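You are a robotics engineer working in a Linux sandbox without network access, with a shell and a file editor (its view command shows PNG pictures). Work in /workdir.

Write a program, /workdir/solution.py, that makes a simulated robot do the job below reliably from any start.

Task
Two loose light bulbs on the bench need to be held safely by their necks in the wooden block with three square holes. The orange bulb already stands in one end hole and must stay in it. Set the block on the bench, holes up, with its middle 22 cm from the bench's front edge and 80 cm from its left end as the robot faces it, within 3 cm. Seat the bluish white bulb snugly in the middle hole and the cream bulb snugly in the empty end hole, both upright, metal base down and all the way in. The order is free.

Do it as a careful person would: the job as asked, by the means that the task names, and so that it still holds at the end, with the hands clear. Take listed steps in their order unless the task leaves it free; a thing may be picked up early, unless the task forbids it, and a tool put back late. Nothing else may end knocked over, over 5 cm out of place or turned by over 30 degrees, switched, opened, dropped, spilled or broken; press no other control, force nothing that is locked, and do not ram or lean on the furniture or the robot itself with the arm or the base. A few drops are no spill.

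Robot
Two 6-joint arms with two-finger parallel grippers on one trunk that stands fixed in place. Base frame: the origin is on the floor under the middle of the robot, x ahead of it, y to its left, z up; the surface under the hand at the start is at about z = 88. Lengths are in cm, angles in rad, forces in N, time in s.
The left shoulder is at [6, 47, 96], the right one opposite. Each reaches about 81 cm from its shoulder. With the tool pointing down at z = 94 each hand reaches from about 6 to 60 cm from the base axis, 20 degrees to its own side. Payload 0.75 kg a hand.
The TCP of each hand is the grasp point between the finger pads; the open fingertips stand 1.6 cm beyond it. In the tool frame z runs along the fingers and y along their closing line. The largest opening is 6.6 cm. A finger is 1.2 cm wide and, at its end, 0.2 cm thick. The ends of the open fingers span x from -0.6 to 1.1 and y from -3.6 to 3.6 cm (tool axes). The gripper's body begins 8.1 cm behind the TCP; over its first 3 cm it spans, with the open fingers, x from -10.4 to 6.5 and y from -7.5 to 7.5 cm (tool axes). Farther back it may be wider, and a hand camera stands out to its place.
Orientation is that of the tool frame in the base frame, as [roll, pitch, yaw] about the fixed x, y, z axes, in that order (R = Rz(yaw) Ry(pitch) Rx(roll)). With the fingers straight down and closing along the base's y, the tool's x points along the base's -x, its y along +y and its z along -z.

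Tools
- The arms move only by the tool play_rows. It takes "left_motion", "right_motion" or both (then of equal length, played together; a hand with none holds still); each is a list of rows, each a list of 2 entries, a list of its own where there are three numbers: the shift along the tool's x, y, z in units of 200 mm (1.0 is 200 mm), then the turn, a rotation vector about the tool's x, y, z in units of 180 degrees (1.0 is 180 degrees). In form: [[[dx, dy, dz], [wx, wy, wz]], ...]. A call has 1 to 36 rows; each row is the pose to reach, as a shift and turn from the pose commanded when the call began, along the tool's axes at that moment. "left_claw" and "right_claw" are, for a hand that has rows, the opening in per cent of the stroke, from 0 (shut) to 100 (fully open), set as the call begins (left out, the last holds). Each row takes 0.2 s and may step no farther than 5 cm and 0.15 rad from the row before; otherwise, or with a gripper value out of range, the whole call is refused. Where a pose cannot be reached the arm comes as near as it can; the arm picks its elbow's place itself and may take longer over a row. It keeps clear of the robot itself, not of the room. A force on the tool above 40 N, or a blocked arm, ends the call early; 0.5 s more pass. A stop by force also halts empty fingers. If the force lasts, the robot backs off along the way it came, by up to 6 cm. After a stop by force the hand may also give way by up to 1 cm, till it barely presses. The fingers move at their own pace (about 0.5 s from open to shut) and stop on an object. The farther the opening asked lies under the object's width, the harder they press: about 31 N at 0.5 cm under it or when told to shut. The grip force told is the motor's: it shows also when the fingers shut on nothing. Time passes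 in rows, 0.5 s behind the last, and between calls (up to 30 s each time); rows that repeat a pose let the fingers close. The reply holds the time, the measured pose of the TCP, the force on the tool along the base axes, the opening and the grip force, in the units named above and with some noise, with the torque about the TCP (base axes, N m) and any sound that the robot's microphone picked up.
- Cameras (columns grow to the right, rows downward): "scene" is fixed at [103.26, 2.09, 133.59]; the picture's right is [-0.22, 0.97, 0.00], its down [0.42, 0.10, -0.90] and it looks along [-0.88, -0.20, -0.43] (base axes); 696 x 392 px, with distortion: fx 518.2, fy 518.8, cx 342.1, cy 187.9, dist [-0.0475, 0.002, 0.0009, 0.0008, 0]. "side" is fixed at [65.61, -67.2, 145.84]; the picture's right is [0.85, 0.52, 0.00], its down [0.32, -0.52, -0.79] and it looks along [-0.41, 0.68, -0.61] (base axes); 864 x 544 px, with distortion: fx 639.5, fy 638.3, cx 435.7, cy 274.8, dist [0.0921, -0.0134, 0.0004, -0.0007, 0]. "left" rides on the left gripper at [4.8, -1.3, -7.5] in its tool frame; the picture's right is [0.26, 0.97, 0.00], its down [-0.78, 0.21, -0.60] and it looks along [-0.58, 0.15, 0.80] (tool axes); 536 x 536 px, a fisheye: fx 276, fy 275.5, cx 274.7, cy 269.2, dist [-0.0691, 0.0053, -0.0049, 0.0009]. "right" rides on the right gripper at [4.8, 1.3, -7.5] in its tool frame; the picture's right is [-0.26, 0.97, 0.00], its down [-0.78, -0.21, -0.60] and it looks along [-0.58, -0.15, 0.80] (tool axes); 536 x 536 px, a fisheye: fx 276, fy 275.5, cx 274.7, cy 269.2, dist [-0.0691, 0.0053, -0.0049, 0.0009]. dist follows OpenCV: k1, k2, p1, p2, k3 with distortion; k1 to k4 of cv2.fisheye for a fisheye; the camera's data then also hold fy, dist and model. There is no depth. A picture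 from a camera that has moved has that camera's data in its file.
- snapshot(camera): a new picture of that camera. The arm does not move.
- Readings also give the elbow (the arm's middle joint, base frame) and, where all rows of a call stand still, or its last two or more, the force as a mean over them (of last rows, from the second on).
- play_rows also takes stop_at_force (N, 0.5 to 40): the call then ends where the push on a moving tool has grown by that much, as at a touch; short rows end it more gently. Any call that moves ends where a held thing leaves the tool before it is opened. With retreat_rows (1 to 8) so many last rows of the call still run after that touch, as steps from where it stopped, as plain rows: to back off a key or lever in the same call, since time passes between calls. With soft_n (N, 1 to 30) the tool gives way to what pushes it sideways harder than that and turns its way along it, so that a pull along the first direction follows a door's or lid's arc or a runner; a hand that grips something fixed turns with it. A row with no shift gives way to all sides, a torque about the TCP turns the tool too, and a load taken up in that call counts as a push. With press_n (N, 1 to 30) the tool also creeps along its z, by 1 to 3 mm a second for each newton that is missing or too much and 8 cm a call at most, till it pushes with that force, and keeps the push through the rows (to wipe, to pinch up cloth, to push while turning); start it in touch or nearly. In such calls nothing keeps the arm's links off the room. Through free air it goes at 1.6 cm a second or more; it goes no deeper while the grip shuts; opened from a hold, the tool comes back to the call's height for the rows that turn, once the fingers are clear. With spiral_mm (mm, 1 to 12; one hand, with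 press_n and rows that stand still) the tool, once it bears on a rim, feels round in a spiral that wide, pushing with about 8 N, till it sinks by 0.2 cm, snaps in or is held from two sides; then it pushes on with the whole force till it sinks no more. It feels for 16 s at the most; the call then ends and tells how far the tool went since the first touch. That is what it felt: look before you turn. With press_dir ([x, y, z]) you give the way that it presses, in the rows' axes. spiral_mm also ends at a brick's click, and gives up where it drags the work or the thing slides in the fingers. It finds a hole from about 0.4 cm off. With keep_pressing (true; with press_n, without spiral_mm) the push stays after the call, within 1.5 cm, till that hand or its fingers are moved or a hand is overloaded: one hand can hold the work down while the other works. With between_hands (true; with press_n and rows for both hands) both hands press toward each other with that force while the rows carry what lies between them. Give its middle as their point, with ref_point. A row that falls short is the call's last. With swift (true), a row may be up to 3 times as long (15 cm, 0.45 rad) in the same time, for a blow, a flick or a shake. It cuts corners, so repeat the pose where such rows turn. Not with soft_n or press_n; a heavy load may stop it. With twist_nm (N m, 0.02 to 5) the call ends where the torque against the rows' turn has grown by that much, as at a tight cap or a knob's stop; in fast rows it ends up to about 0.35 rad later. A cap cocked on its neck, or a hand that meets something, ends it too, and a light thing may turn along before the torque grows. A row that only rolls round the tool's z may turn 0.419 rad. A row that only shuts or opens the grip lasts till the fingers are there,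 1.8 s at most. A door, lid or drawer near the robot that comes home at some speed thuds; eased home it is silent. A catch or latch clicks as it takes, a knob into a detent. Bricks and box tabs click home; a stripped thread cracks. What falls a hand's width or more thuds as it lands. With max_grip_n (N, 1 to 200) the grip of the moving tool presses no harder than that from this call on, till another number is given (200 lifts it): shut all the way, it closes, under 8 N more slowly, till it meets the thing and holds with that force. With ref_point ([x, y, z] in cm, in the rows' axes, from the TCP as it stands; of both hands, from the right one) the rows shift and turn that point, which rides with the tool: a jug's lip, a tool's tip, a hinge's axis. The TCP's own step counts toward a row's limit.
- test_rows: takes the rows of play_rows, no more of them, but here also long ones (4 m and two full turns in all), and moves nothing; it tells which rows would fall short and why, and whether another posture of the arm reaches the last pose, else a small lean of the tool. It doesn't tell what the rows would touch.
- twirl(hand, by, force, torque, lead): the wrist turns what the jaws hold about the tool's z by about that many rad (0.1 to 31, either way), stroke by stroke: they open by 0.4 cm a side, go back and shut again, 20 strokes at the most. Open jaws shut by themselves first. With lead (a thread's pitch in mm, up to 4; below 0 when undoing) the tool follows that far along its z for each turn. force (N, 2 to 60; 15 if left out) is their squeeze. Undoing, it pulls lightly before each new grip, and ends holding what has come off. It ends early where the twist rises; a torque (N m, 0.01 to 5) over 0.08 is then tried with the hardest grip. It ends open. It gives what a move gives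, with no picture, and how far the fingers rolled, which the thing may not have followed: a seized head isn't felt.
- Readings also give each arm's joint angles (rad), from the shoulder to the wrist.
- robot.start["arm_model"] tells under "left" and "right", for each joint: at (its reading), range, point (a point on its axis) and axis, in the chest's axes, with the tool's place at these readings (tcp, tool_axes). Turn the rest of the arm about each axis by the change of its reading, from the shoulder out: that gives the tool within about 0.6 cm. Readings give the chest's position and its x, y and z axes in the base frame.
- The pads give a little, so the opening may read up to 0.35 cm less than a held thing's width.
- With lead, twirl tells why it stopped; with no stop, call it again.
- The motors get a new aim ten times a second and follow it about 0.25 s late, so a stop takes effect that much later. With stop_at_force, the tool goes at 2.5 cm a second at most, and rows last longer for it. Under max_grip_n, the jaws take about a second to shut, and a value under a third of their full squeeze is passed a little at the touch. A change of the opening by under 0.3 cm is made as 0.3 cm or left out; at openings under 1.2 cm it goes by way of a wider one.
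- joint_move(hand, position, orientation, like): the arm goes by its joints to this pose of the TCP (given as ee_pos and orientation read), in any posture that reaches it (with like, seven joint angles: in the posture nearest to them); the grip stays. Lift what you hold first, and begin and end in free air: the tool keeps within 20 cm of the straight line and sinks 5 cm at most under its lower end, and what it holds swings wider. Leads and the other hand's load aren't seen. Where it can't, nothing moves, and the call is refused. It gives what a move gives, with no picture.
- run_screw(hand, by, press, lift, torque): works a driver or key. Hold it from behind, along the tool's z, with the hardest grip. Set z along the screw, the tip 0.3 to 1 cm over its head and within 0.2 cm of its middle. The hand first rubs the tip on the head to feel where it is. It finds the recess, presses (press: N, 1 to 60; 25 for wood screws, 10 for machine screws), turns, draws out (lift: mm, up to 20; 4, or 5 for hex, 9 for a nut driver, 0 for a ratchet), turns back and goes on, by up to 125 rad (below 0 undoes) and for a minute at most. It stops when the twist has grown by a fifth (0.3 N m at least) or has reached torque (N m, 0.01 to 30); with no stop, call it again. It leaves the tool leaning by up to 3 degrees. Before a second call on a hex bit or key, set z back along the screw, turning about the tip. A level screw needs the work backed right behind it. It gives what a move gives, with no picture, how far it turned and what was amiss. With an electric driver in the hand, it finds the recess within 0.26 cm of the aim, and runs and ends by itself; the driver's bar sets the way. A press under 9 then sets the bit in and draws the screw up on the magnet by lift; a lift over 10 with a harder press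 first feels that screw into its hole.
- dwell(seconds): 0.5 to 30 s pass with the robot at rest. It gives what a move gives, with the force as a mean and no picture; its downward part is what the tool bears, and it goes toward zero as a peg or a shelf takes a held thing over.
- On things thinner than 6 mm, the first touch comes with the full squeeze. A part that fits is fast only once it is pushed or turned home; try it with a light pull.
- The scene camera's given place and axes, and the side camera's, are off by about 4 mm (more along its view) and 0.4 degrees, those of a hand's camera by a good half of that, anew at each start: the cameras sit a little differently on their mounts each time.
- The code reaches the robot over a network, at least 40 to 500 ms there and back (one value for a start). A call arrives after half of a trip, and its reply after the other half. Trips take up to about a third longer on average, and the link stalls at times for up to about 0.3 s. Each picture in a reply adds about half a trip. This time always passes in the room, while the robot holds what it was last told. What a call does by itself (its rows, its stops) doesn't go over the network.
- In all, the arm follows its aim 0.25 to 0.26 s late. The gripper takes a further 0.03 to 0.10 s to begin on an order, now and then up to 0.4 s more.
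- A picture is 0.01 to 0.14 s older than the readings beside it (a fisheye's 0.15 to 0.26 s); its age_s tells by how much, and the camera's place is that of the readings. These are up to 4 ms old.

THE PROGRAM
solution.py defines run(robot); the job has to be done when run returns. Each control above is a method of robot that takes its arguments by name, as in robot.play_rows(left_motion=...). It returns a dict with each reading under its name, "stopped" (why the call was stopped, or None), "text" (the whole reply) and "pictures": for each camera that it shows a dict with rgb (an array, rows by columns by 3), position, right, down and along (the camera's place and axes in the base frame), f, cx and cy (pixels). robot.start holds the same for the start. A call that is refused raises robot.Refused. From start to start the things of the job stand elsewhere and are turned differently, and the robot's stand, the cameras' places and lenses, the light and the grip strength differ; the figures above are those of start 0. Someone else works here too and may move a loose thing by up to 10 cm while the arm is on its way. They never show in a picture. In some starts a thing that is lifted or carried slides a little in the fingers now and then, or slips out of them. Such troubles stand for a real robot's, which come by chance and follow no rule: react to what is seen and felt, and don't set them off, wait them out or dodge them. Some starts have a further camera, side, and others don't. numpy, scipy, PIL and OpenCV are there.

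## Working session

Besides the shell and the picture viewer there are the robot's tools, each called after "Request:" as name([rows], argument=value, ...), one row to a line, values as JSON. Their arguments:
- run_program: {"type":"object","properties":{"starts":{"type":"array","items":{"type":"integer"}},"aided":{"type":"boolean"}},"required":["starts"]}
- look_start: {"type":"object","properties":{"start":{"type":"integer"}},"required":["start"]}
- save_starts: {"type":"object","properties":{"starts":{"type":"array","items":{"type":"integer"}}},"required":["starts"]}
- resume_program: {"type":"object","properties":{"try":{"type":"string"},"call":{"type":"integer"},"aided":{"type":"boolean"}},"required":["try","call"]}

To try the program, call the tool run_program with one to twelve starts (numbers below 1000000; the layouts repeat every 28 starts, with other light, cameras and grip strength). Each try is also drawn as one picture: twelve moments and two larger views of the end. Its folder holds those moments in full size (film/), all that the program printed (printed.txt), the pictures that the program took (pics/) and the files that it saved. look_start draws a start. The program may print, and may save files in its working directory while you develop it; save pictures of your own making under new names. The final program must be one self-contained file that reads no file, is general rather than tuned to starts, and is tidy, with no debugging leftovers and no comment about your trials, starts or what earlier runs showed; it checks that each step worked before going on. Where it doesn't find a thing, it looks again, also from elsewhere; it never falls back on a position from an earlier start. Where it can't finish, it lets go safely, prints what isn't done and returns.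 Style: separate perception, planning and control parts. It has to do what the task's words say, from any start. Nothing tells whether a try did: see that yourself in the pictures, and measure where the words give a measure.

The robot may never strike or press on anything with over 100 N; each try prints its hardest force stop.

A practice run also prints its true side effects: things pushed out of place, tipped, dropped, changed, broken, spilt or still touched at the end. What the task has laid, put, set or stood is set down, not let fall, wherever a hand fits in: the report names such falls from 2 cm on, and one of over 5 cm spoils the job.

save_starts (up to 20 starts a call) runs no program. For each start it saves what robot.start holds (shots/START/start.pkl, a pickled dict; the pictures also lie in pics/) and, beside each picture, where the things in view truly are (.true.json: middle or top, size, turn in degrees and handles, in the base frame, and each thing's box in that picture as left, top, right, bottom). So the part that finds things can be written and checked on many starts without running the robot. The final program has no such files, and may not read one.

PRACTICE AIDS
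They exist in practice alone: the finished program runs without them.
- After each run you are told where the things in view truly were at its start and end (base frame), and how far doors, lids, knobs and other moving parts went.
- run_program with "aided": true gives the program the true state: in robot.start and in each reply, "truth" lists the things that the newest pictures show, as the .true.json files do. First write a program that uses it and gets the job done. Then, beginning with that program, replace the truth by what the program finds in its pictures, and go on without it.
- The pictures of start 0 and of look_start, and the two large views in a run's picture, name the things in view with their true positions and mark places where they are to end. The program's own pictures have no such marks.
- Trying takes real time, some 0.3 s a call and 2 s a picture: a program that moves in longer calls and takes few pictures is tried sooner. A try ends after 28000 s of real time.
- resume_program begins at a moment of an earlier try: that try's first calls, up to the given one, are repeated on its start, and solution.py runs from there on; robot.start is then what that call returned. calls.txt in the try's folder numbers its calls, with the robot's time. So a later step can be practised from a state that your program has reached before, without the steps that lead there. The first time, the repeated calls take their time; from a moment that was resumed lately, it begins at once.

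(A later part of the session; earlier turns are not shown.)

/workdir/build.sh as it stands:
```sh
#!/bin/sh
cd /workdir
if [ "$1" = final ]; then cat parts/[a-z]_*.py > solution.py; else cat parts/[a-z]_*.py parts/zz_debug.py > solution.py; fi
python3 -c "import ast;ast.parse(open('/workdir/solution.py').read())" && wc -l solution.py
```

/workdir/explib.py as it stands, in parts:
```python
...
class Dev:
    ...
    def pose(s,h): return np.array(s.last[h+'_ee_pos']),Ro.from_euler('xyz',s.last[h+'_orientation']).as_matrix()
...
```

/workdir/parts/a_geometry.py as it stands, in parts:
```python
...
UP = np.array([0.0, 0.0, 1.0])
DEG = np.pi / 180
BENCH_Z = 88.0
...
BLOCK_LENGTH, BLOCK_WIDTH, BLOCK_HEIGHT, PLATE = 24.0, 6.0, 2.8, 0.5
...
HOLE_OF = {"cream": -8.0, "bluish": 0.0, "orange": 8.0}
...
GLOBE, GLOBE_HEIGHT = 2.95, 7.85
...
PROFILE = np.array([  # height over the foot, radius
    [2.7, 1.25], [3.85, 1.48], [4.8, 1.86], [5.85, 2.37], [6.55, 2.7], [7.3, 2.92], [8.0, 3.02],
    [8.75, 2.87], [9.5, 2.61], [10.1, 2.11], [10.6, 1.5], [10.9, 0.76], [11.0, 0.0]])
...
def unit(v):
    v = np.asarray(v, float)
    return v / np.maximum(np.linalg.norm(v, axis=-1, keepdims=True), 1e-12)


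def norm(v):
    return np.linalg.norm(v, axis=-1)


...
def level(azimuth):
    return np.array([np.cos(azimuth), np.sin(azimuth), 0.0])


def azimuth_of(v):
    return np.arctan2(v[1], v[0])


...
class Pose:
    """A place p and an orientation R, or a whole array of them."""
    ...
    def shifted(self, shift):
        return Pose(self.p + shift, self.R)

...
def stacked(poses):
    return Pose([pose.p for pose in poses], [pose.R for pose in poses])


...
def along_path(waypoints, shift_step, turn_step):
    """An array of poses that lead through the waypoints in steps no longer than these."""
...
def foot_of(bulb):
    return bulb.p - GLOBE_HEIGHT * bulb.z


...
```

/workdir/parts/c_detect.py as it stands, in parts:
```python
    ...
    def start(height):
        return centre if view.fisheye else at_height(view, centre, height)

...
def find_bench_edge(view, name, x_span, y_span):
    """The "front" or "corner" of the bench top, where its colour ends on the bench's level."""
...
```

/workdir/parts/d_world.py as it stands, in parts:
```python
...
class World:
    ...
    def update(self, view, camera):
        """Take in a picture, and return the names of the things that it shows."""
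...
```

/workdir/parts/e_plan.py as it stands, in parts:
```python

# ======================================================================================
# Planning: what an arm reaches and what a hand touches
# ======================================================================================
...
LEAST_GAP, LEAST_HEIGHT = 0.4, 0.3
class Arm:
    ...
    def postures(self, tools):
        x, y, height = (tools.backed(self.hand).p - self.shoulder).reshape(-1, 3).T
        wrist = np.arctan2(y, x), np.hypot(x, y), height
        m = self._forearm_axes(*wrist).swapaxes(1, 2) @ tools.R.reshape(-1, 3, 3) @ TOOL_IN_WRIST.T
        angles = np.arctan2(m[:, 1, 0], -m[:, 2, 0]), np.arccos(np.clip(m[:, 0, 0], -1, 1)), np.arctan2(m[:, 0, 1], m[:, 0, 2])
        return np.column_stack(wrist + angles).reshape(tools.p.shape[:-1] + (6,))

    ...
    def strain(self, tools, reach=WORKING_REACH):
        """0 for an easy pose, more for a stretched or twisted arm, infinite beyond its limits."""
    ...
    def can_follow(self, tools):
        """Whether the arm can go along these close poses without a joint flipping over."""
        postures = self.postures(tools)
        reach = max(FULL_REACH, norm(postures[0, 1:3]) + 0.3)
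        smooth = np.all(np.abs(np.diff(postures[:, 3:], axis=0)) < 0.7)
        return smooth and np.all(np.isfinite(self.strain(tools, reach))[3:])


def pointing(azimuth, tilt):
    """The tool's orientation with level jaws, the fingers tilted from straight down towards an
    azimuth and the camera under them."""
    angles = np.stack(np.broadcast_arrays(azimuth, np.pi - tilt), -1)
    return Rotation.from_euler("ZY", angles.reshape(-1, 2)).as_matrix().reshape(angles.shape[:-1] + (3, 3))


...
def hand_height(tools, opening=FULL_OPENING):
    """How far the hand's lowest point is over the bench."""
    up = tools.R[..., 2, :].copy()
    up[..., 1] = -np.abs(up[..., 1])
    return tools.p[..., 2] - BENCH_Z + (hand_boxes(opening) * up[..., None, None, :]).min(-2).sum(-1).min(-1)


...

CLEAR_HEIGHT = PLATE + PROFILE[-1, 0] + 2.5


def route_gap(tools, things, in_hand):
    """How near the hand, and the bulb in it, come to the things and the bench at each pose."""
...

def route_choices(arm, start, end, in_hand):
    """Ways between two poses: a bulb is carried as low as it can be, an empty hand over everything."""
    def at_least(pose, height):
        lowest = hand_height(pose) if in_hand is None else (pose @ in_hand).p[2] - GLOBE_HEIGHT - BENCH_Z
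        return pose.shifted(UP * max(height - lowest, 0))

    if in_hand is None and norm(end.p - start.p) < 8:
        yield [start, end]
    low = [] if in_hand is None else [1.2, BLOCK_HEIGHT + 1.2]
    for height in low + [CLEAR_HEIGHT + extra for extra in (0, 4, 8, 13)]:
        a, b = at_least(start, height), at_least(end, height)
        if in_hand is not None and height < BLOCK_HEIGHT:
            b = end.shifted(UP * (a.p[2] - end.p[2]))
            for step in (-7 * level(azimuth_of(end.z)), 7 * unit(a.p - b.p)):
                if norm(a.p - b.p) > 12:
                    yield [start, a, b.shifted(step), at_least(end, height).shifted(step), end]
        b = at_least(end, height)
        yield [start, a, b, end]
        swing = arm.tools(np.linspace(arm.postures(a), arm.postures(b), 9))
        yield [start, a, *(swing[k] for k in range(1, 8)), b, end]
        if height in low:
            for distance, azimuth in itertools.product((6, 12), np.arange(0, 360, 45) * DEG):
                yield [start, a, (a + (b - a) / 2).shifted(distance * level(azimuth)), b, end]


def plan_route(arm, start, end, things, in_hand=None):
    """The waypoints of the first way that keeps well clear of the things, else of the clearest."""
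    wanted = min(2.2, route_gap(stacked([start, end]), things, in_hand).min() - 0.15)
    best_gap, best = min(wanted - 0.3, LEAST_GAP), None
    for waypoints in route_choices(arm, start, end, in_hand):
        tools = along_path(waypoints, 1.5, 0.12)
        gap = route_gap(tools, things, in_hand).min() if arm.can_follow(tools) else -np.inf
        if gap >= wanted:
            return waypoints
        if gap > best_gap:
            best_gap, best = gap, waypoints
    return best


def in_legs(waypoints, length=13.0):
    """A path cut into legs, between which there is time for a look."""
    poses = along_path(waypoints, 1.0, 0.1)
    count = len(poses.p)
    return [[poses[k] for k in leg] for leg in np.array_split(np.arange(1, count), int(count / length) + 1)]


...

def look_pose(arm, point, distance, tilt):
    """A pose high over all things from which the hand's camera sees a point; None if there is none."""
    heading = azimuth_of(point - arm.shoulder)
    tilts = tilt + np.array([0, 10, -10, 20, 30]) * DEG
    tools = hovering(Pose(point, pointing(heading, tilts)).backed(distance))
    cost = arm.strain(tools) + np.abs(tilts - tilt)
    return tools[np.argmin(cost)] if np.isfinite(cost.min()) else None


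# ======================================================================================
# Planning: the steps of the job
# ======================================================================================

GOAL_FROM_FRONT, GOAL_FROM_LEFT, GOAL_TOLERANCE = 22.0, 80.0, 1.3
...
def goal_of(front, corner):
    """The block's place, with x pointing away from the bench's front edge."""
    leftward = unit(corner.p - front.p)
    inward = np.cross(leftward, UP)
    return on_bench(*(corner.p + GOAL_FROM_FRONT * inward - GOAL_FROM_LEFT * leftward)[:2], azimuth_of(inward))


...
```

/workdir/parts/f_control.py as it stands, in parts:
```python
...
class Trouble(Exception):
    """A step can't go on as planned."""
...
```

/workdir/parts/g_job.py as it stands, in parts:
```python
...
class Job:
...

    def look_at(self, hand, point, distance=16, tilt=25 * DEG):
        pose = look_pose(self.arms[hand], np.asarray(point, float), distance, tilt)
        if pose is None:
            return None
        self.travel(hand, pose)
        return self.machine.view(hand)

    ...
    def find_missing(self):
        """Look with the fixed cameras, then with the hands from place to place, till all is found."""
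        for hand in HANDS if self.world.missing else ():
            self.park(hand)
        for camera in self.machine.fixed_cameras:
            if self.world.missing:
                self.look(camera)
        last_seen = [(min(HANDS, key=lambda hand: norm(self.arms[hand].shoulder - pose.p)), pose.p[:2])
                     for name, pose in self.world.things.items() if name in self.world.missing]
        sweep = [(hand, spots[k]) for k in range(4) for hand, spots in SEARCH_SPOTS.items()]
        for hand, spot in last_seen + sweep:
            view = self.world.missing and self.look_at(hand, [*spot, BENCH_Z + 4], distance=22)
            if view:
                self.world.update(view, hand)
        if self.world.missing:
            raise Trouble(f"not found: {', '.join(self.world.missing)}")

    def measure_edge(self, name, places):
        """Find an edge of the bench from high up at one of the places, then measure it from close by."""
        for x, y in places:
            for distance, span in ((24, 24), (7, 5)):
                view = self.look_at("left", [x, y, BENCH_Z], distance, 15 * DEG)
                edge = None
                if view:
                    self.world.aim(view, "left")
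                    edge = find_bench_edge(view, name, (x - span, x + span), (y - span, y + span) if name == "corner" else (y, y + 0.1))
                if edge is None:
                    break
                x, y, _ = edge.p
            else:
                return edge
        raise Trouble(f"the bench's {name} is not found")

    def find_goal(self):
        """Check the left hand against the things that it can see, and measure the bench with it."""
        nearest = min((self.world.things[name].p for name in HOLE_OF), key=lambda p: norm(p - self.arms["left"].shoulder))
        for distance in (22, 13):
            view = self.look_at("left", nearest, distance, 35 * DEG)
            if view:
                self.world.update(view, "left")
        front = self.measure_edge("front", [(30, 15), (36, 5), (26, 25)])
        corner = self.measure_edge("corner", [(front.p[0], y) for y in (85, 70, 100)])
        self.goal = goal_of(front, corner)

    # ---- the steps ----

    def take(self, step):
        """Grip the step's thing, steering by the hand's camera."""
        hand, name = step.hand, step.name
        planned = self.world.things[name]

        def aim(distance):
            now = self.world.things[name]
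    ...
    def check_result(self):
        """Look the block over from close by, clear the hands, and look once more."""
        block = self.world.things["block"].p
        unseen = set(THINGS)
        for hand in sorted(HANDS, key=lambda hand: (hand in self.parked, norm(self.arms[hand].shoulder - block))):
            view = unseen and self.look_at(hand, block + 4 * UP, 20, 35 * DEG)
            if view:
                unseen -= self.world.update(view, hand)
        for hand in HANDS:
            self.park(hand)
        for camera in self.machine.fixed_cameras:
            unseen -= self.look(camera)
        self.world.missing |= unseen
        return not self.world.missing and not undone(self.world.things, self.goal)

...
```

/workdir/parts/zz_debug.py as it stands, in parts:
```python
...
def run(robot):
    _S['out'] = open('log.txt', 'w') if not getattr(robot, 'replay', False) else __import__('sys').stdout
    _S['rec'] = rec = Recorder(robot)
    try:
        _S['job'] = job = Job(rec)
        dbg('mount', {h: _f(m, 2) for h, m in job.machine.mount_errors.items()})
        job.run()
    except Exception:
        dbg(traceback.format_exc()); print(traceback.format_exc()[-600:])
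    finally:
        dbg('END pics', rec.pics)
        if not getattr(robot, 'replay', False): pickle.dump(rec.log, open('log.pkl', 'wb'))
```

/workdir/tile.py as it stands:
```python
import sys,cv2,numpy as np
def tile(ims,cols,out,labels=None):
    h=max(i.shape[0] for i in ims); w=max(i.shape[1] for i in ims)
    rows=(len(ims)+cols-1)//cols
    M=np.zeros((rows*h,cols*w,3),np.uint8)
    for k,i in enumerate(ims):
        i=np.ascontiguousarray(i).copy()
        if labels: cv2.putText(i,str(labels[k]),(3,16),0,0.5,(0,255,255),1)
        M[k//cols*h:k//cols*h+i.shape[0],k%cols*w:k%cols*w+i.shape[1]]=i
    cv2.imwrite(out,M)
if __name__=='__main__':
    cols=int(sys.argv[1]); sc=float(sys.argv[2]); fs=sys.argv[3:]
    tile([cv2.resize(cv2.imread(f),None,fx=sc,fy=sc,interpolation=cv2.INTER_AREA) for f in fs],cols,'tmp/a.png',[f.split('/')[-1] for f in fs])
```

```bash
cd /workdir; sed -i "s/getattr(robot, 'replay', False)/getattr(type(robot), 'replay', False)/g" parts/zz_debug.py; cut -c1-230 runs/010_start0/printed.txt | head -130
```

```text
[  0     0] mount {'left': '[-0.04 -0.01 0.24]', 'right': '[-0.35 -0.00 0.26]'}
[  0     0]   look scene 3.3s bl[52.4 -17.5 89.4]y90e[-0.0 -0.3 0.0]-0 bl[39.8 -1.1 93.3]e[0.1 -0.3 0.0] cr[37.4 -28.3 93.3]e[-0.2 -0.4 0.0] or[52.4 -9.5 93.8]e[0.0 -0.3 0.0] 
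[  0     0]   look side 0.5s bl[52.3 -17.1 89.4]y90e[-0.1 0.1 0.0]+0 bl[39.5 -0.6 93.3]e[-0.2 0.2 0.0] cr[37.5 -27.8 93.3]e[-0.1 0.1 0.0] or[52.3 -9.1 93.8]e[-0.1 0.1 0.0] 
[  0     0] FIND_GOAL
[  3    11]    moved left [32.1 10.0 114.2] az-56 tilt35 miss[0.17 -0.28 -0.32] F[-3 2 -6]
[  4    11]   look left 0.3s bl[40.1 -0.9 93.3]e[0.4 -0.1 0.0] or[52.3 -9.1 93.8]e[-0.1 0.1 0.0]  sh[-0.2 -0.1 -0.2] tw[0.6 0.4 1.5]
[  6    15]    moved left [35.7 5.6 106.7] az-53 tilt35 miss[-0.26 0.05 -0.06] F[-0 -0 4]
[  7    15]   look left 0.4s bl[53.3 -16.9 89.4]y93e[0.9 0.3 0.0]+3 bl[39.9 -1.0 93.3]e[0.2 -0.2 0.0] or[53.0 -8.9 93.8]e[0.6 0.3 0.0]  sh[0.0 0.0 -0.2] tw[0.2 0.7 1.4]
[  9    20]    moved left [26.2 20.0 111.0] az-53 tilt15 miss[0.04 -0.02 0.37] F[3 -6 -4]
[ 12    23]    moved left [25.4 16.4 104.1] az-56 tilt16 miss[-0.04 0.08 0.15] F[0 -0 7]
[ 15    26]    moved left [30.2 13.1 110.0] az-54 tilt26 miss[-0.08 0.17 -0.13] F[-9 10 -9]
[ 18    30]    moved left [25.3 6.5 104.3] az-63 tilt16 miss[0.02 0.06 -0.01] F[-5 11 -6]
[ 19    30]  edge front [25.8 5.0 88.0] 3.2
[ 22    41]    moved left [22.8 79.6 111.2] az63 tilt15 miss[0.07 -0.10 0.17] F[0 4 -6]
[ 25    45]    moved left [23.3 73.8 104.3] az59 tilt16 miss[-0.02 0.04 -0.08] F[8 9 3]
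[ 26    45]  edge corner [24.2 75.4 88.0] 2.8
[ 26    45] GOAL [48.0 -4.1 88.0] 1.2
[ 26    45] PLAN 2.0s right bluish c2.3 take [40.0 -0.7 95.8] az78 tilt45 to [53.3 -16.9 96.3] | right cream c2.3 take [37.7 -27.6 95.8] az54 tilt35 to [53.7 -24.9 96.3] | right block c2.5 take [53.8 -26.1 90.8] az93 tilt51 to [48
[ 26    45] LIFT_BULB
[ 26    45] TAKE
[ 29    57]    moved right [39.0 -5.5 104.2] az78 tilt45 miss[-0.05 -0.06 -0.11] F[-11 -11 -4]
[ 30    57]   look right 0.2s bl[39.9 -0.6 93.3]e[0.2 0.2 0.0] or[53.0 -8.9 93.8]e[0.6 0.3 0.0]  sh[0.3 -0.2 -0.2] tw[-0.8 -0.4 -0.9]
[ 32    60]    moved right [38.4 -4.9 100.8] az77 tilt45 miss[0.19 -0.02 0.29] F[3 2 5]
[ 33    60]   look right 0.4s bl[39.9 -0.5 93.3]e[0.2 0.3 0.0] or[53.0 -8.9 93.8]e[0.6 0.3 0.0]  sh[0.4 -0.1 -0.2] tw[-1.1 -0.4 -0.9]
[ 36    65]    moved right [39.1 -2.6 98.9] az76 tilt45 miss[-0.12 -0.10 -0.14] F[-2 -3 2]
[ 37    65]   look right 0.1s bl[39.8 -0.4 93.3]e[0.1 0.4 0.0]  sh[0.4 -0.1 -0.2] tw[-1.3 -0.5 -0.6]
[ 40    68]    moved right [38.7 -2.6 98.4] az77 tilt44 miss[0.17 -0.04 0.35] F[0 1 0]
[ 41    68]   look right 0.1s bl[39.8 -0.4 93.3]e[0.1 0.4 0.0]  sh[0.4 -0.1 -0.2] tw[-1.3 -0.4 -0.6]
[ 44    72]    moved right [38.9 -2.7 98.5] az76 tilt44 miss[-0.04 0.07 0.29] F[1 0 -4]
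[ 45    72]   look right 0.1s bl[39.8 -0.5 93.3]e[0.1 0.3 0.0]  sh[0.4 -0.1 -0.2] tw[-1.3 -0.4 -0.6]
[ 48    76]    moved right [39.0 -2.7 98.6] az76 tilt44 miss[-0.07 0.04 0.15] F[4 4 -8]
[ 49    76]   look right 0.2s bl[39.8 -0.5 93.3]e[0.1 0.3 0.0]  sh[0.4 -0.1 -0.3] tw[-1.4 -0.4 -0.5]
[ 51    80]    moved right [39.3 -1.3 97.4] az76 tilt45 miss[-0.09 0.00 0.01] F[-10 -12 0]
[ 53    82]    moved right [39.4 0.1 96.1] az76 tilt44 miss[0.06 -0.15 0.00] F[-10 -12 1]
[ 54    85]    jaws right 5.34 F[-5 -8 1]
[ 55    85]   look right 0.1s bl[39.7 -0.5 93.2]l1e[0.0 0.3 -0.1]  sh[0.4 -0.1 -0.3] tw[-1.4 -0.4 -0.5] inhand[0.54 0.16 -0.33] ax[-0.71 0.00 -0.71]
[ 57    88]    moved right [39.5 0.2 96.7] az76 tilt44 miss[0.03 0.01 0.69] F[-3 -4 -6]
[ 58    88]   look right 0.1s bl[39.7 -0.5 93.7]l1e[-0.0 0.3 -0.1]L1  sh[0.4 -0.1 -0.3] tw[-1.4 -0.4 -0.5] inhand[0.53 0.15 -0.28] ax[-0.71 0.00 -0.71]
[ 58    88] PLAN 1.0s right bluish c2.2 take None to [53.3 -16.9 96.3] | right cream c2.3 take [37.7 -27.6 95.8] az54 tilt35 to [53.7 -24.9 96.3] | right block c2.5 take [53.8 -26.1 90.8] az93 tilt51 to [48.0 -4.1 88.0]
[ 58    88] PUT_BULB
[ 59    92]    STOPPED stopped in row 7 (right hand): the held thing left the tool; the commanded pose is now the measured one
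[ 59    92] TROUBLE the held thing slipped out
Planning anew: the held thing slipped out.
[ 59    92] RECOVER
[ 59    92] LET_GO
[ 60    94]    jaws right 6.57 F[0 0 0]
[ 62    97]   look right 5.8s bl[52.9 -17.0 89.4]y90e[0.5 0.2 0.0]+0 bl[38.4 -0.9 90.3]l78e[0.4 0.3 -0.1]L78 or[52.8 -9.0 93.8]e[0.4 0.2 0.0]  sh[0.5 -0.0 -0.3] tw[-1.3 0.2 -1.1]
[ 62    97] PLAN 2.0s right block c2.5 take [52.9 -26.2 90.8] az90 tilt44 to [48.0 -4.1 88.0] | right bluish c2.5 take [38.0 -3.4 90.6] az82 tilt33 to [48.0 -4.1 96.3] | right cream c2.3 take [37.7 -27.6 95.8] az54 tilt35 to [48.1
[ 62    97] DRAG_BLOCK
[ 62    97] TAKE
[ 64   110]    moved right [52.4 -31.2 104.6] az89 tilt44 miss[-0.05 0.16 -0.19] F[-18 -2 -4]
[ 65   110]   look right 5.9s bl[52.8 -17.0 89.4]y90e[0.4 0.2 0.0]-0 cr[37.9 -27.6 93.3]e[0.3 0.3 0.0] or[52.8 -9.0 93.8]e[0.4 0.2 0.0]  sh[0.6 0.1 0.1] tw[-2.2 -1.6 -1.1]
[ 67   119]    moved right [52.2 -31.1 95.8] az86 tilt43 miss[-0.10 -0.08 -0.08] F[2 -1 5]
[ 68   119]   look right 1.4s bl[52.7 -17.1 89.4]y90e[0.3 0.1 0.0]-0 cr[37.9 -27.6 93.3]e[0.3 0.3 0.0] or[52.8 -9.1 93.8]e[0.4 0.1 0.0]  sh[0.6 0.2 0.3] tw[-1.9 -1.7 -1.2]
[ 71   125]    moved right [52.1 -29.0 93.1] az87 tilt42 miss[0.03 -0.09 0.12] F[-14 -0 -0]
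[ 72   125]   look right 0.3s bl[52.8 -17.0 89.4]y90e[0.4 0.2 0.0]-0 or[52.8 -9.0 93.8]e[0.4 0.2 0.0]  sh[0.6 0.2 0.3] tw[-1.9 -1.6 -1.3]
[ 74   128]    moved right [52.4 -27.7 91.9] az87 tilt43 miss[-0.22 0.01 -0.07] F[-0 -0 4]
[ 76   131]    moved right [52.0 -26.4 90.3] az87 tilt42 miss[0.16 0.00 0.15] F[-7 -1 3]
[ 77   133]    jaws right 5.98 F[-6 -3 4]
[ 79   137]    moved right [50.4 -18.5 90.4] az88 tilt42 miss[-0.03 0.02 -0.06] F[-14 -9 4]
[ 80   137]   look right 0.6s bl[51.0 -9.0 89.4]y91e[0.5 0.4 0.0]+1 or[50.9 -1.0 93.8]e[0.4 0.4 0.0]  sh[0.7 0.2 0.3] tw[-1.6 -1.3 -1.3]
[ 82   142]    moved right [47.4 -13.4 90.5] az89 tilt43 miss[-0.11 -0.11 -0.06] F[17 7 3]
[ 83   142]   look right 0.8s bl[47.9 -3.8 89.4]y91e[0.4 0.5 0.0]-0 or[47.7 4.2 93.8]e[0.3 0.5 0.0]  sh[0.7 0.3 0.2] tw[-1.9 -1.1 -1.3]
[ 85   145]    moved right [47.2 -13.5 90.4] az90 tilt43 miss[0.32 -0.19 0.03] F[14 8 6]
[ 85   145] LET_GO
[ 86   148]    jaws right 6.6 F[-0 1 -0]
[ 88   151]   look right 0.7s bl[47.4 -4.0 89.4]y91e[0.5 0.5 0.0]-0 or[47.2 4.0 93.8]e[0.3 0.5 0.0]  sh[0.7 0.4 0.2] tw[-2.0 -1.1 -1.5]
[ 89   151]   look scene 4.5s bl[47.2 -4.1 89.4]y91e[0.3 0.4 0.0]-0 bl[38.3 -0.8 90.3]l78e[0.3 0.4 -0.1]L78 or[47.1 3.9 93.8]e[0.2 0.4 0.0] 
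[ 89   151] PLAN 0.4s right bluish c2.5 take [37.8 -3.3 90.6] az83 tilt33 to [47.2 -4.1 96.3] | right cream c2.3 take [38.1 -27.4 95.8] az54 tilt35 to [47.3 -12.1 96.3]
[ 89   151] LIFT_BULB
[ 89   151] TAKE
[ 92   168]    moved right [36.7 -7.5 103.8] az86 tilt34 miss[-0.05 0.00 0.03] F[14 12 2]
[ 93   168]   look right 0.4s bl[47.3 -4.1 89.4]y91e[0.4 0.4 0.0]-0 bl[38.3 -0.8 90.3]l78e[0.3 0.4 -0.1]L78 cr[37.7 -27.7 93.3]e[0.1 0.2 0.0] or[47.1 3.9 93.8]e[0.2 0.4 0.0]  sh[0.4 0.0 -0.1] tw[1.0 -1.1 -1.4]
[ 95   172]    moved right [36.9 -7.1 96.6] az81 tilt34 miss[0.12 -0.02 -0.03] F[1 -0 5]
[ 96   172]   look right 0.8s bl[47.2 -4.1 89.4]y91e[0.3 0.4 0.0]-0 bl[38.2 -0.8 90.3]l78e[0.2 0.4 -0.1]L78 cr[37.8 -27.6 93.3]e[0.2 0.3 0.0] or[47.1 3.9 93.8]e[0.2 0.4 0.0]  sh[0.4 0.0 -0.1] tw[1.3 -1.2 -1.2]
[ 99   177]    moved right [37.1 -5.3 93.8] az80 tilt34 miss[-0.00 -0.07 0.04] F[-7 -8 1]
[100   177]   look right 6.3s bl[47.2 -4.1 89.4]y91e[0.3 0.4 0.0]+0 bl[38.2 -0.8 90.3]l78e[0.2 0.4 -0.1]L78 or[47.0 3.9 93.8]e[0.1 0.4 0.0]  sh[0.4 0.0 -0.1] tw[1.4 -1.2 -1.0]
[102   186]    moved right [37.3 -4.2 92.3] az80 tilt35 miss[-0.11 -0.11 -0.12] F[-4 -6 2]
[104   189]    moved right [37.4 -3.3 90.6] az81 tilt34 miss[-0.01 -0.07 0.05] F[-7 -8 2]
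[105   192]    jaws right 5.25 F[-3 -3 2]
[106   192]   look right 0.4s bl[47.2 -4.1 89.4]y91e[0.3 0.4 0.0]+0 bl[38.3 -0.7 90.7]l78e[0.0 0.4 0.3]L78  sh[0.3 0.0 0.1] tw[1.6 -1.2 -0.8] inhand[0.21 0.06 -0.44] ax[-0.71 0.01 -0.70]
[108   195]    moved right [37.5 -3.2 91.0] az81 tilt33 miss[0.05 0.11 0.83] F[2 1 -8]
[109   195]   look right 0.5s bl[47.2 -4.1 89.4]y91e[0.3 0.4 0.0]+0 bl[38.2 -0.9 91.1]l78e[0.0 0.4 0.3]L77  sh[0.3 -0.0 0.1] tw[1.7 -1.3 -0.7] inhand[0.20 0.05 -0.47] ax[-0.72 0.01 -0.70]
[109   195] PLAN 0.1s right bluish c2.2 take None to [47.2 -4.1 96.3] | right cream c2.3 take [37.9 -27.4 95.8] az54 tilt35 to [47.3 -12.1 96.3]
[109   195] PUT_BULB
[111   200]    moved right [39.2 -4.4 99.9] az77 tilt33 miss[-0.10 0.06 -0.66] F[-6 -6 -6]
[112   200]   look right 1.1s bl[47.1 -4.1 89.4]y91e[0.2 0.4 0.0]+0 bl[39.8 -2.0 99.7]l77e[0.2 0.4 0.1]L77 cr[37.7 -27.7 93.3]e[0.1 0.2 0.0] or[47.0 3.9 93.8]e[0.1 0.4 -0.0]  sh[0.4 -0.0 -0.1] tw[1.6 -0.9 -1.3] inhand[0.22 0.05 -0
[114   206]    moved right [47.6 -9.7 100.2] az66 tilt34 miss[-0.20 -0.01 -0.56] F[-1 1 5]
[115   206]   look right 0.6s bl[47.1 -4.1 89.4]y91e[0.2 0.4 0.0]-0 bl[46.4 -7.8 99.2]l62e[0.0 0.4 0.0]L62 or[47.0 3.9 93.8]e[0.1 0.4 -0.0]  sh[0.3 -0.1 -0.2] tw[0.9 0.5 -1.3] inhand[0.29 0.03 -0.41] ax[-0.72 0.01 -0.70]
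[117   212]    moved right [49.5 -8.4 98.9] az62 tilt39 miss[-0.10 -0.14 0.91] F[14 8 2]
[118   212]   look right 0.4s bl[47.0 -4.2 89.4]y91e[0.1 0.3 0.0]-0 bl[48.1 -8.0 96.8]l33e[-0.1 0.3 0.0]L33 or[46.9 3.8 93.8]e[0.0 0.3 -0.0]  sh[0.3 -0.1 -0.3] tw[-0.1 1.2 -1.0] inhand[0.30 0.08 -0.54] ax[-0.72 0.01 -0.70]
[120   219]    moved right [47.0 -3.7 101.0] az66 tilt48 miss[0.11 0.08 -0.96] F[-13 -10 -3]
[121   219]   look right 0.5s bl[46.9 -4.2 89.4]y90e[0.0 0.3 0.0]-1 bl[46.9 -4.0 98.3]l1e[-0.2 0.4 -0.1]L1 or[46.9 3.8 93.8]e[-0.0 0.3 -0.0]  sh[0.2 0.0 -0.3] tw[-0.9 0.8 -1.1] inhand[0.23 0.12 -0.49] ax[-0.72 0.01 -0.69]
[124   223]    moved right [47.0 -3.7 99.3] az65 tilt47 miss[0.04 -0.09 0.08] F[-3 -1 3]
[125   223]   look right 0.3s bl[46.9 -4.2 89.4]y90e[-0.0 0.3 0.0]-1 bl[46.9 -4.2 96.6]e[-0.1 0.3 0.0]L1  sh[0.2 0.0 -0.3] tw[-0.9 0.8 -1.1] inhand[0.28 0.13 -0.48] ax[-0.72 0.01 -0.70]
[127   226]    moved right [47.0 -3.9 98.8] az66 tilt47 miss[0.03 0.09 0.05] F[-6 -3 1]
[129   229]    moved right [47.0 -3.8 98.0] az65 tilt47 miss[-0.06 0.02 0.04] F[2 1 5]
[130   229]   look right 0.2s bl[46.8 -4.2 89.4]y90e[-0.1 0.3 0.0]-1 bl[46.9 -4.2 95.3]e[-0.2 0.4 -0.0]L1  sh[0.2 0.0 -0.2] tw[-0.9 0.8 -1.1] inhand[0.29 0.12 -0.45] ax[-0.72 0.01 -0.69]
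[132   232]    moved right [46.9 -3.7 96.9] az65 tilt47 miss[0.03 -0.14 0.09] F[2 1 5]
[134   233]   look right 0.3s bl[46.8 -4.3 89.4]y90e[-0.1 0.2 0.0]-1 bl[46.9 -4.3 93.8]e[-0.1 0.3 0.0]L1  sh[0.2 0.0 -0.3] tw[-1.0 0.8 -1.0] inhand[0.28 0.12 -0.49] ax[-0.72 0.01 -0.69]
[134   233] LET_GO
[135   235]    jaws right 6.6 F[-2 -2 4]
[137   238]   look right 0.2s bl[46.8 -4.3 89.4]y90e[-0.1 0.2 0.0]-1 bl[46.8 -4.3 93.8]e[-0.2 0.2 -0.0]  sh[0.2 0.0 -0.2] tw[-1.4 0.9 -0.7]
[138   238]   look scene 0.7s bl[46.8 -4.3 89.4]y91e[-0.1 0.2 0.0]-0 bl[46.8 -4.3 93.8]e[-0.2 0.2 -0.0] cr[37.5 -27.7 93.3]e[-0.1 0.2 0.0] or[46.7 3.7 93.8]e[-0.2 0.2 -0.0] 
[138   238] PLAN 0.1s right cream c2.3 take [37.6 -27.5 95.8] az54 tilt35 to [47.0 -12.3 96.3]
[138   238] LIFT_BULB
[138   238] TAKE
[140   245]    moved right [34.8 -31.0 104.9] az51 tilt37 miss[0.29 0.21 -0.54] F[-5 -4 0]
[141   245]   look right 1.1s bl[46.9 -4.3 89.4]y91e[-0.0 0.2 0.0]-0 bl[46.9 -4.3 93.8]e[-0.1 0.2 -0.0] cr[37.5 -27.7 93.3]e[-0.1 0.2 0.0]  sh[-0.0 0.2 -0.1] tw[-1.9 0.4 -1.4]
[143   249]    moved right [35.3 -30.8 101.7] az51 tilt35 miss[-0.02 -0.07 -0.03] F[-0 1 7]
[144   249]   look right 0.8s bl[46.9 -4.2 89.4]y91e[0.0 0.3 0.0]-0 bl[46.9 -4.2 93.8]e[-0.1 0.3 -0.0] cr[37.5 -27.6 93.3]e[-0.1 0.3 0.0]  sh[0.0 0.2 -0.2] tw[-1.9 0.6 -1.2]
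[147   254]    moved right [36.3 -29.3 98.9] az51 tilt35 miss[0.05 -0.07 0.20] F[3 3 4]
[148   254]   look right 0.3s bl[47.0 -4.1 89.4]y91e[0.1 0.4 0.0]-0 bl[47.0 -4.1 93.8]e[-0.0 0.4 -0.0] cr[37.5 -27.6 93.3]e[-0.1 0.3 0.0]  sh[0.0 0.2 -0.2] tw[-2.1 0.6 -1.0]
[150   257]    moved right [37.0 -28.4 97.3] az50 tilt36 miss[0.02 0.05 0.14] F[-5 -5 2]
[152   260]    moved right [37.7 -27.5 95.8] az50 tilt35 miss[-0.04 -0.10 0.24] F[-5 -5 -2]
[153   262]    jaws right 5.28 F[-2 -4 1]
[154   262]   look right 0.1s cr[37.5 -27.6 93.3]l2e[-0.1 0.3 -0.0]  sh[0.0 0.2 -0.2] tw[-2.1 0.6 -1.0] inhand[0.29 0.04 -0.38] ax[-0.60 -0.01 -0.80]
[156   265]    moved right [37.7 -27.3 97.0] az51 tilt35 miss[0.09 -0.05 0.09] F[1 2 -10]
[157   265]   look right 0.2s cr[37.4 -27.6 94.4]l2e[-0.1 0.3 0.0]  sh[0.0 0.2 -0.2] tw[-2.1 0.6 -1.0] inhand[0.29 0.00 -0.40] ax[-0.59 -0.01 -0.81]
[157   265] PLAN 0.0s right cream c2.2 take None to [47.0 -12.1 96.3]
[157   265] PUT_BULB
[159   271]    moved right [37.8 -27.3 108.2] az50 tilt36 miss[-0.08 0.02 -0.25] F[1 -0 -8]
[160   271]   look right 0.2s cr[37.4 -27.6 105.5]e[-0.2 0.4 0.0]  sh[0.0 0.2 -0.2] tw[-2.1 0.6 -1.0] inhand[0.38 0.08 -0.44] ax[-0.58 -0.00 -0.81]
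[162   275]    moved right [42.3 -19.9 110.1] az53 tilt36 miss[-0.06 -0.10 -0.22] F[-9 -6 -4]
[163   275]   look right 0.2s bl[46.9 -4.0 89.4]y90e[0.0 0.5 0.0]-1 cr[42.1 -20.3 107.5]l1e[-0.1 0.4 0.1]L1  sh[0.2 0.1 -0.2] tw[-1.7 1.4 -0.7] inhand[0.37 0.10 -0.44] ax[-0.58 0.00 -0.81]
[165   280]    moved right [47.0 -11.6 109.9] az57 tilt37 miss[0.09 -0.16 0.01] F[-14 -9 -9]
[166   280]   look right 0.5s bl[46.9 -4.0 89.4]y90e[-0.0 0.5 0.0]-1 bl[46.9 -4.0 93.8]e[-0.1 0.5 -0.0] cr[46.9 -12.0 107.1]l1e[-0.1 0.5 -0.1]L1  sh[0.2 0.0 -0.4] tw[-1.5 1.1 -0.9] inhand[0.38 0.06 -0.46] ax[-0.58 -0.00 -0.81]
[168   285]    moved right [47.1 -11.7 100.1] az57 tilt38 miss[-0.06 -0.09 0.06] F[-3 -2 2]
[169   285]   look right 0.3s bl[46.9 -4.0 89.4]y90e[-0.0 0.5 0.0]-1 cr[47.0 -12.0 97.4]l1e[-0.1 0.5 -0.0]L2  sh[0.2 0.1 -0.3] tw[-1.5 1.1 -0.8] inhand[0.38 0.09 -0.43] ax[-0.58 -0.00 -0.81]
[172   289]    moved right [46.8 -11.7 99.1] az58 tilt36 miss[0.20 0.00 0.40] F[-12 -8 -2]
```

View /workdir/runs/010_start0/film.png

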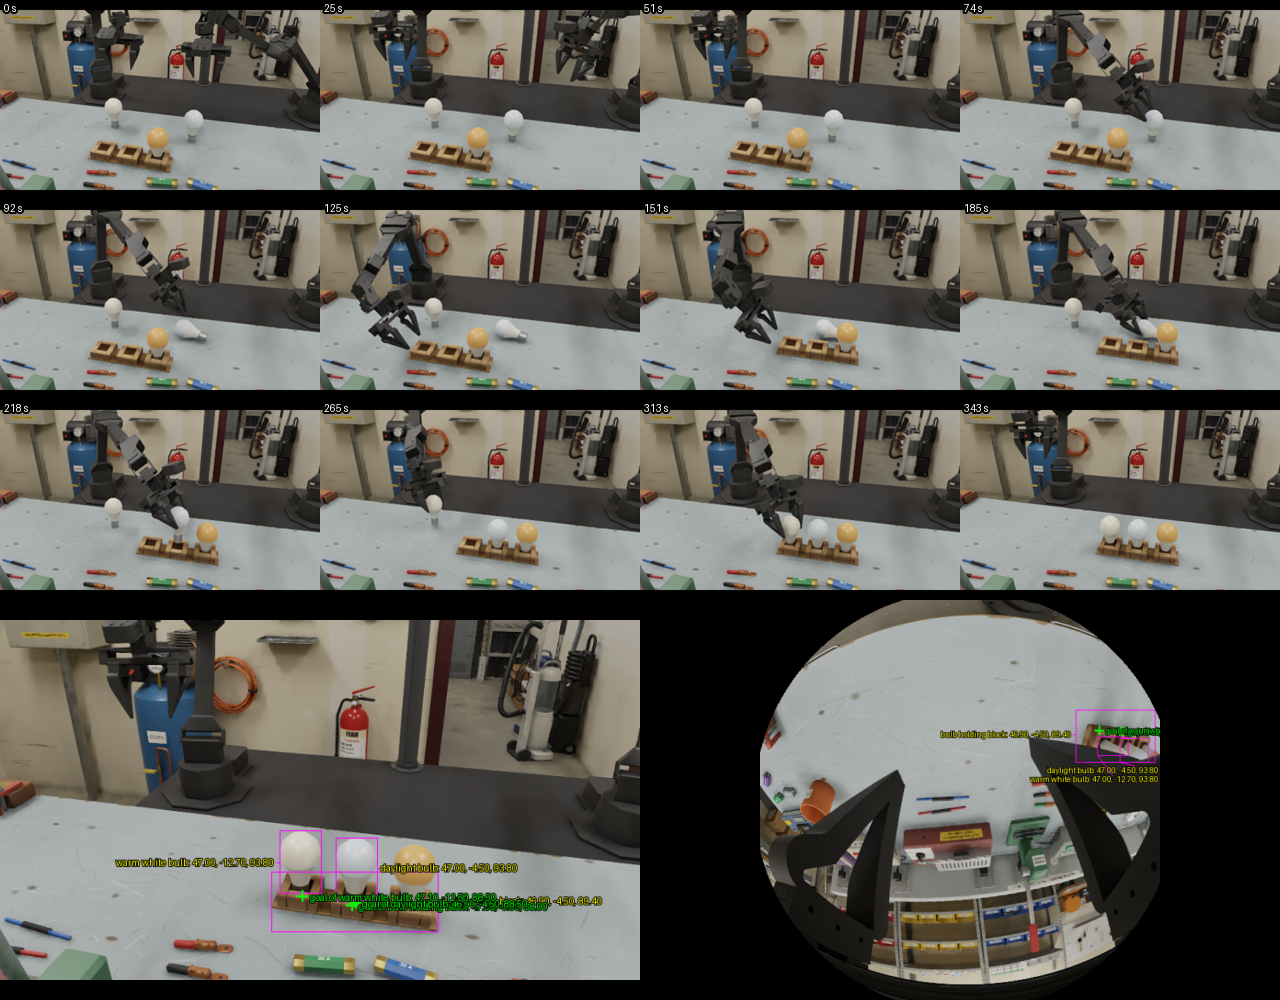

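```bash
cd /workdir; ls runs/010_start0/pics | grep png | head -16 | tr '\n' ' '; cd runs/010_start0/pics; F=$(ls *left.png | sed -n 4,9p); cd /workdir; python3 tile.py 3 0.7 $(for f in $F; do echo runs/010_start0/pics/$f; done)
```

```text
000_left.png 000_right.png 000_scene.png 000_side.png 005_left.png 009_left.png 013_left.png 016_left.png 020_left.png 023_left.png 029_left.png 032_left.png 038_right.png 041_right.png 046_right.png 051_right.png 
```

View /workdir/tmp/a.png

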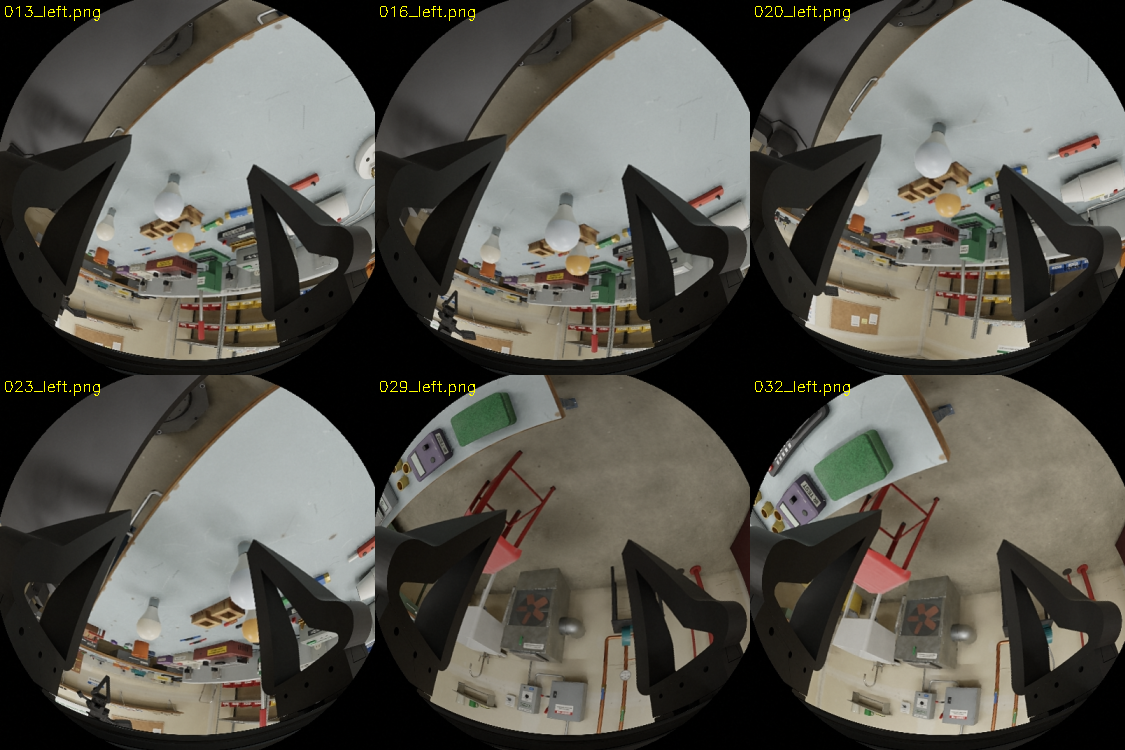

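```bash
cd /workdir; python3 - <<'E'
import re
p='parts/e_plan.py'; s=open(p).read()
old=s[s.index('def route_choices'):s.index('def in_legs')]
new='''def route_choices(arm, start, end, in_hand):
    """Ways between two poses: a bulb is carried as low as it can be, an empty hand over everything."""
    def at_least(pose, height):
        lowest = hand_height(pose) if in_hand is None else (pose @ in_hand).p[2] - GLOBE_HEIGHT - BENCH_Z
        return pose.shifted(UP * max(height - lowest, 0))

    if in_hand is None and norm(end.p - start.p) < 8:
        yield [start, end]
    low = [] if in_hand is None else [1.5, BLOCK_HEIGHT + 1.5]
    for height in low + [CLEAR_HEIGHT + extra for extra in (0, 4, 8, 13)]:
        a, b = at_least(start, height), at_least(end, height)
        yield [start, a, b, end]
        swing = arm.tools(np.linspace(arm.postures(a), arm.postures(b), 9))
        yield [start, a, *(swing[k] for k in range(1, 8)), b, end]
        if height in low:
            for distance, azimuth in itertools.product((5, 9, 14), np.arange(0, 360, 30) * DEG):
                before = b.shifted(distance * level(azimuth))
                yield [start, a, Pose([*before.p[:2], a.p[2]], b.R), before, b, end]
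                yield [start, a, (a + (b - a) / 2).shifted(distance * level(azimuth)), b, end]


def plan_route(arm, start, end, things, in_hand=None):
    """The waypoints of the way that best combines being short, low and clear of the things."""
    ample = min(2.5, route_gap(stacked([start, end]), things, in_hand).min())
    least = min(ample - 0.3, LEAST_GAP)
    best_cost, best = np.inf, None
    for waypoints in route_choices(arm, start, end, in_hand):
        tools = along_path(waypoints, 1.5, 0.12)
        cost = 0.02 * norm(np.diff(tools.p, axis=0)).sum()
        if in_hand is not None:
            cost += 0.04 * np.mean(foot_of(tools @ in_hand)[:, 2] - BENCH_Z)
        if cost < best_cost and arm.can_follow(tools):
            gap = route_gap(tools, things, in_hand).min()
            cost += np.inf if gap < least else max(ample - gap, 0) ** 2 / max(gap, 0.3)
            if cost < best_cost:
                best_cost, best = cost, waypoints
    return best


'''
s=s.replace(old,new)
old=s[s.index('def look_pose'):s.index('# ======================================================================================\n# Planning: the steps')]
new='''def look_pose(arm, point, distance, tilt):
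    """A pose over all things from which the hand's camera sees a point just beyond the fingertips,
    from this distance or more; None if there is none."""
    tilts = tilt + np.array([0, 10, -10, 20, 30]) * DEG
    tools = Pose(point, pointing(azimuth_of(point - arm.shoulder), tilts)) @ Pose(-CAMERA_IN_TOOL)
    sight = tools.R @ SIGHT_IN_TOOL
    distances = np.maximum(distance, (hand_height(tools) - CLEAR_HEIGHT) / sight[:, 2])
    tools = tools.shifted(-distances[:, None] * sight)
    cost = arm.strain(tools) + np.abs(tilts - tilt)
    return tools[np.argmin(cost)] if np.isfinite(cost.min()) else None


'''
s=s.replace(old,new)
s=s.replace("CLEAR_HEIGHT = PLATE + PROFILE[-1, 0] + 2.5\n","CLEAR_HEIGHT = PLATE + PROFILE[-1, 0] + 2.5\nCAMERA_IN_TOOL, SIGHT_IN_TOOL = np.array([4.8, 0, -7.5]), unit([-0.25, 0, 1])\n")
open(p,'w').write(s)

p='parts/g_job.py'; s=open(p).read()
old=s[s.index('    def measure_edge'):s.index('    # ---- the steps ----')]
new='''    def measure_edge(self, name, places):
        """Find an edge of the bench from high up at one of the places, then measure it from close by."""
        for x, y in places:
            for distance, span in ((38, 24), (20, 5)):
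                view = self.look_at("left", [x, y, BENCH_Z], distance, 10 * DEG)
                edge = None
                if view:
                    self.world.update(view, "left")
                    edge = find_bench_edge(view, name, (x - span, x + span), (y - span, y + span) if name == "corner" else (y, y + 0.1))
                if edge is None:
                    break
                x, y, _ = edge.p
            else:
                return edge
        raise Trouble(f"the bench's {name} is not found")

    def find_goal(self):
        """Check the left hand against the things that it can see, and measure the bench with it."""
        nearest = min((self.world.things[name].p for name in HOLE_OF), key=lambda p: norm(p - self.arms["left"].shoulder))
        view = self.look_at("left", nearest, 22, 30 * DEG)
        if view:
            self.world.update(view, "left")
        front = self.measure_edge("front", [(30, 5), (30, 20), (36, 10)])
        corner = self.measure_edge("corner", [(front.p[0], y) for y in (85, 70, 100)])
        self.goal = goal_of(front, corner)

'''
s=s.replace(old,new)
s=s.replace("def look_at(self, hand, point, distance=16, tilt=25 * DEG):","def look_at(self, hand, point, distance, tilt=25 * DEG):")
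s=s.replace("BENCH_Z + 4], distance=22)","BENCH_Z + 4], 30)").replace("block + 4 * UP, 20, 35 * DEG)","block + 4 * UP, 28, 30 * DEG)")
open(p,'w').write(s)
E
./build.sh; python3 fake.py 0 2>&1 | cut -c1-200 | head -14
```

```text
1742 solution.py
[  0     0] mount {'left': '[-0.04 -0.01 0.24]', 'right': '[-0.35 -0.00 0.26]'}
[  0     0]   look scene 6.2s bl[52.4 -17.5 89.4]y90 cr[37.4 -28.3 93.3] bl[39.8 -1.1 93.3] or[52.4 -9.5 93.8] 
[  0     0]   look side 1.1s bl[52.3 -17.1 89.4]y90 cr[37.5 -27.8 93.3] bl[39.5 -0.6 93.3] or[52.3 -9.1 93.8] 
[  0     0] FIND_GOAL
[  2     0]    moved left [35.3 5.4 107.6] az-55 tilt30 miss[0.00 0.00 0.00] F[0 -1 2]
[  3     0]   look left 6.1s cr?[37.5 -27.8 93.3] bl[40.0 -0.3 93.3] or?[52.3 -9.1 93.8]  sh[-0.1 -0.2 -0.1] tw[2.0 1.1 1.3]
[  4     0]    moved left [23.1 17.6 114.2] az-55 tilt21 miss[-0.00 -0.00 0.00] F[0 -1 2]
[  5     0]   look left 6.6s cr?[37.5 -27.8 93.3] bl[39.7 -0.4 93.3] or?[52.3 -9.1 93.8]  sh[0.6 0.2 0.1] tw[2.3 0.9 2.0]
[  6     0]    moved left [22.5 8.5 103.9] az-54 tilt11 miss[0.00 -0.00 0.00] F[0 -1 2]
[  7     0]   look left 7.8s cr?[37.5 -27.8 93.3] bl[39.8 -0.5 93.3] or?[52.3 -9.1 93.8]  sh[0.2 0.4 0.3] tw[2.9 0.7 2.6]
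[  7     0]  edge front [24.9 5.0 88.0] 3.5
[  9     0]    moved left [20.4 76.1 115.9] az79 tilt11 miss[-0.00 0.00 0.00] F[0 -1 2]
[ 10     0]   look left 6.0s bl?[52.3 -17.1 89.4]y90 cr?[37.5 -27.8 93.3] bl[39.2 -0.5 93.3] or?[52.3 -9.1 93.8]  sh[3.6 0.2 1.2] tw[0.6 -0.7 4.1]
[ 11     0]    moved left [15.3 62.5 115.0] az54 tilt9 miss[0.00 0.00 0.00] F[0 -1 2]
```

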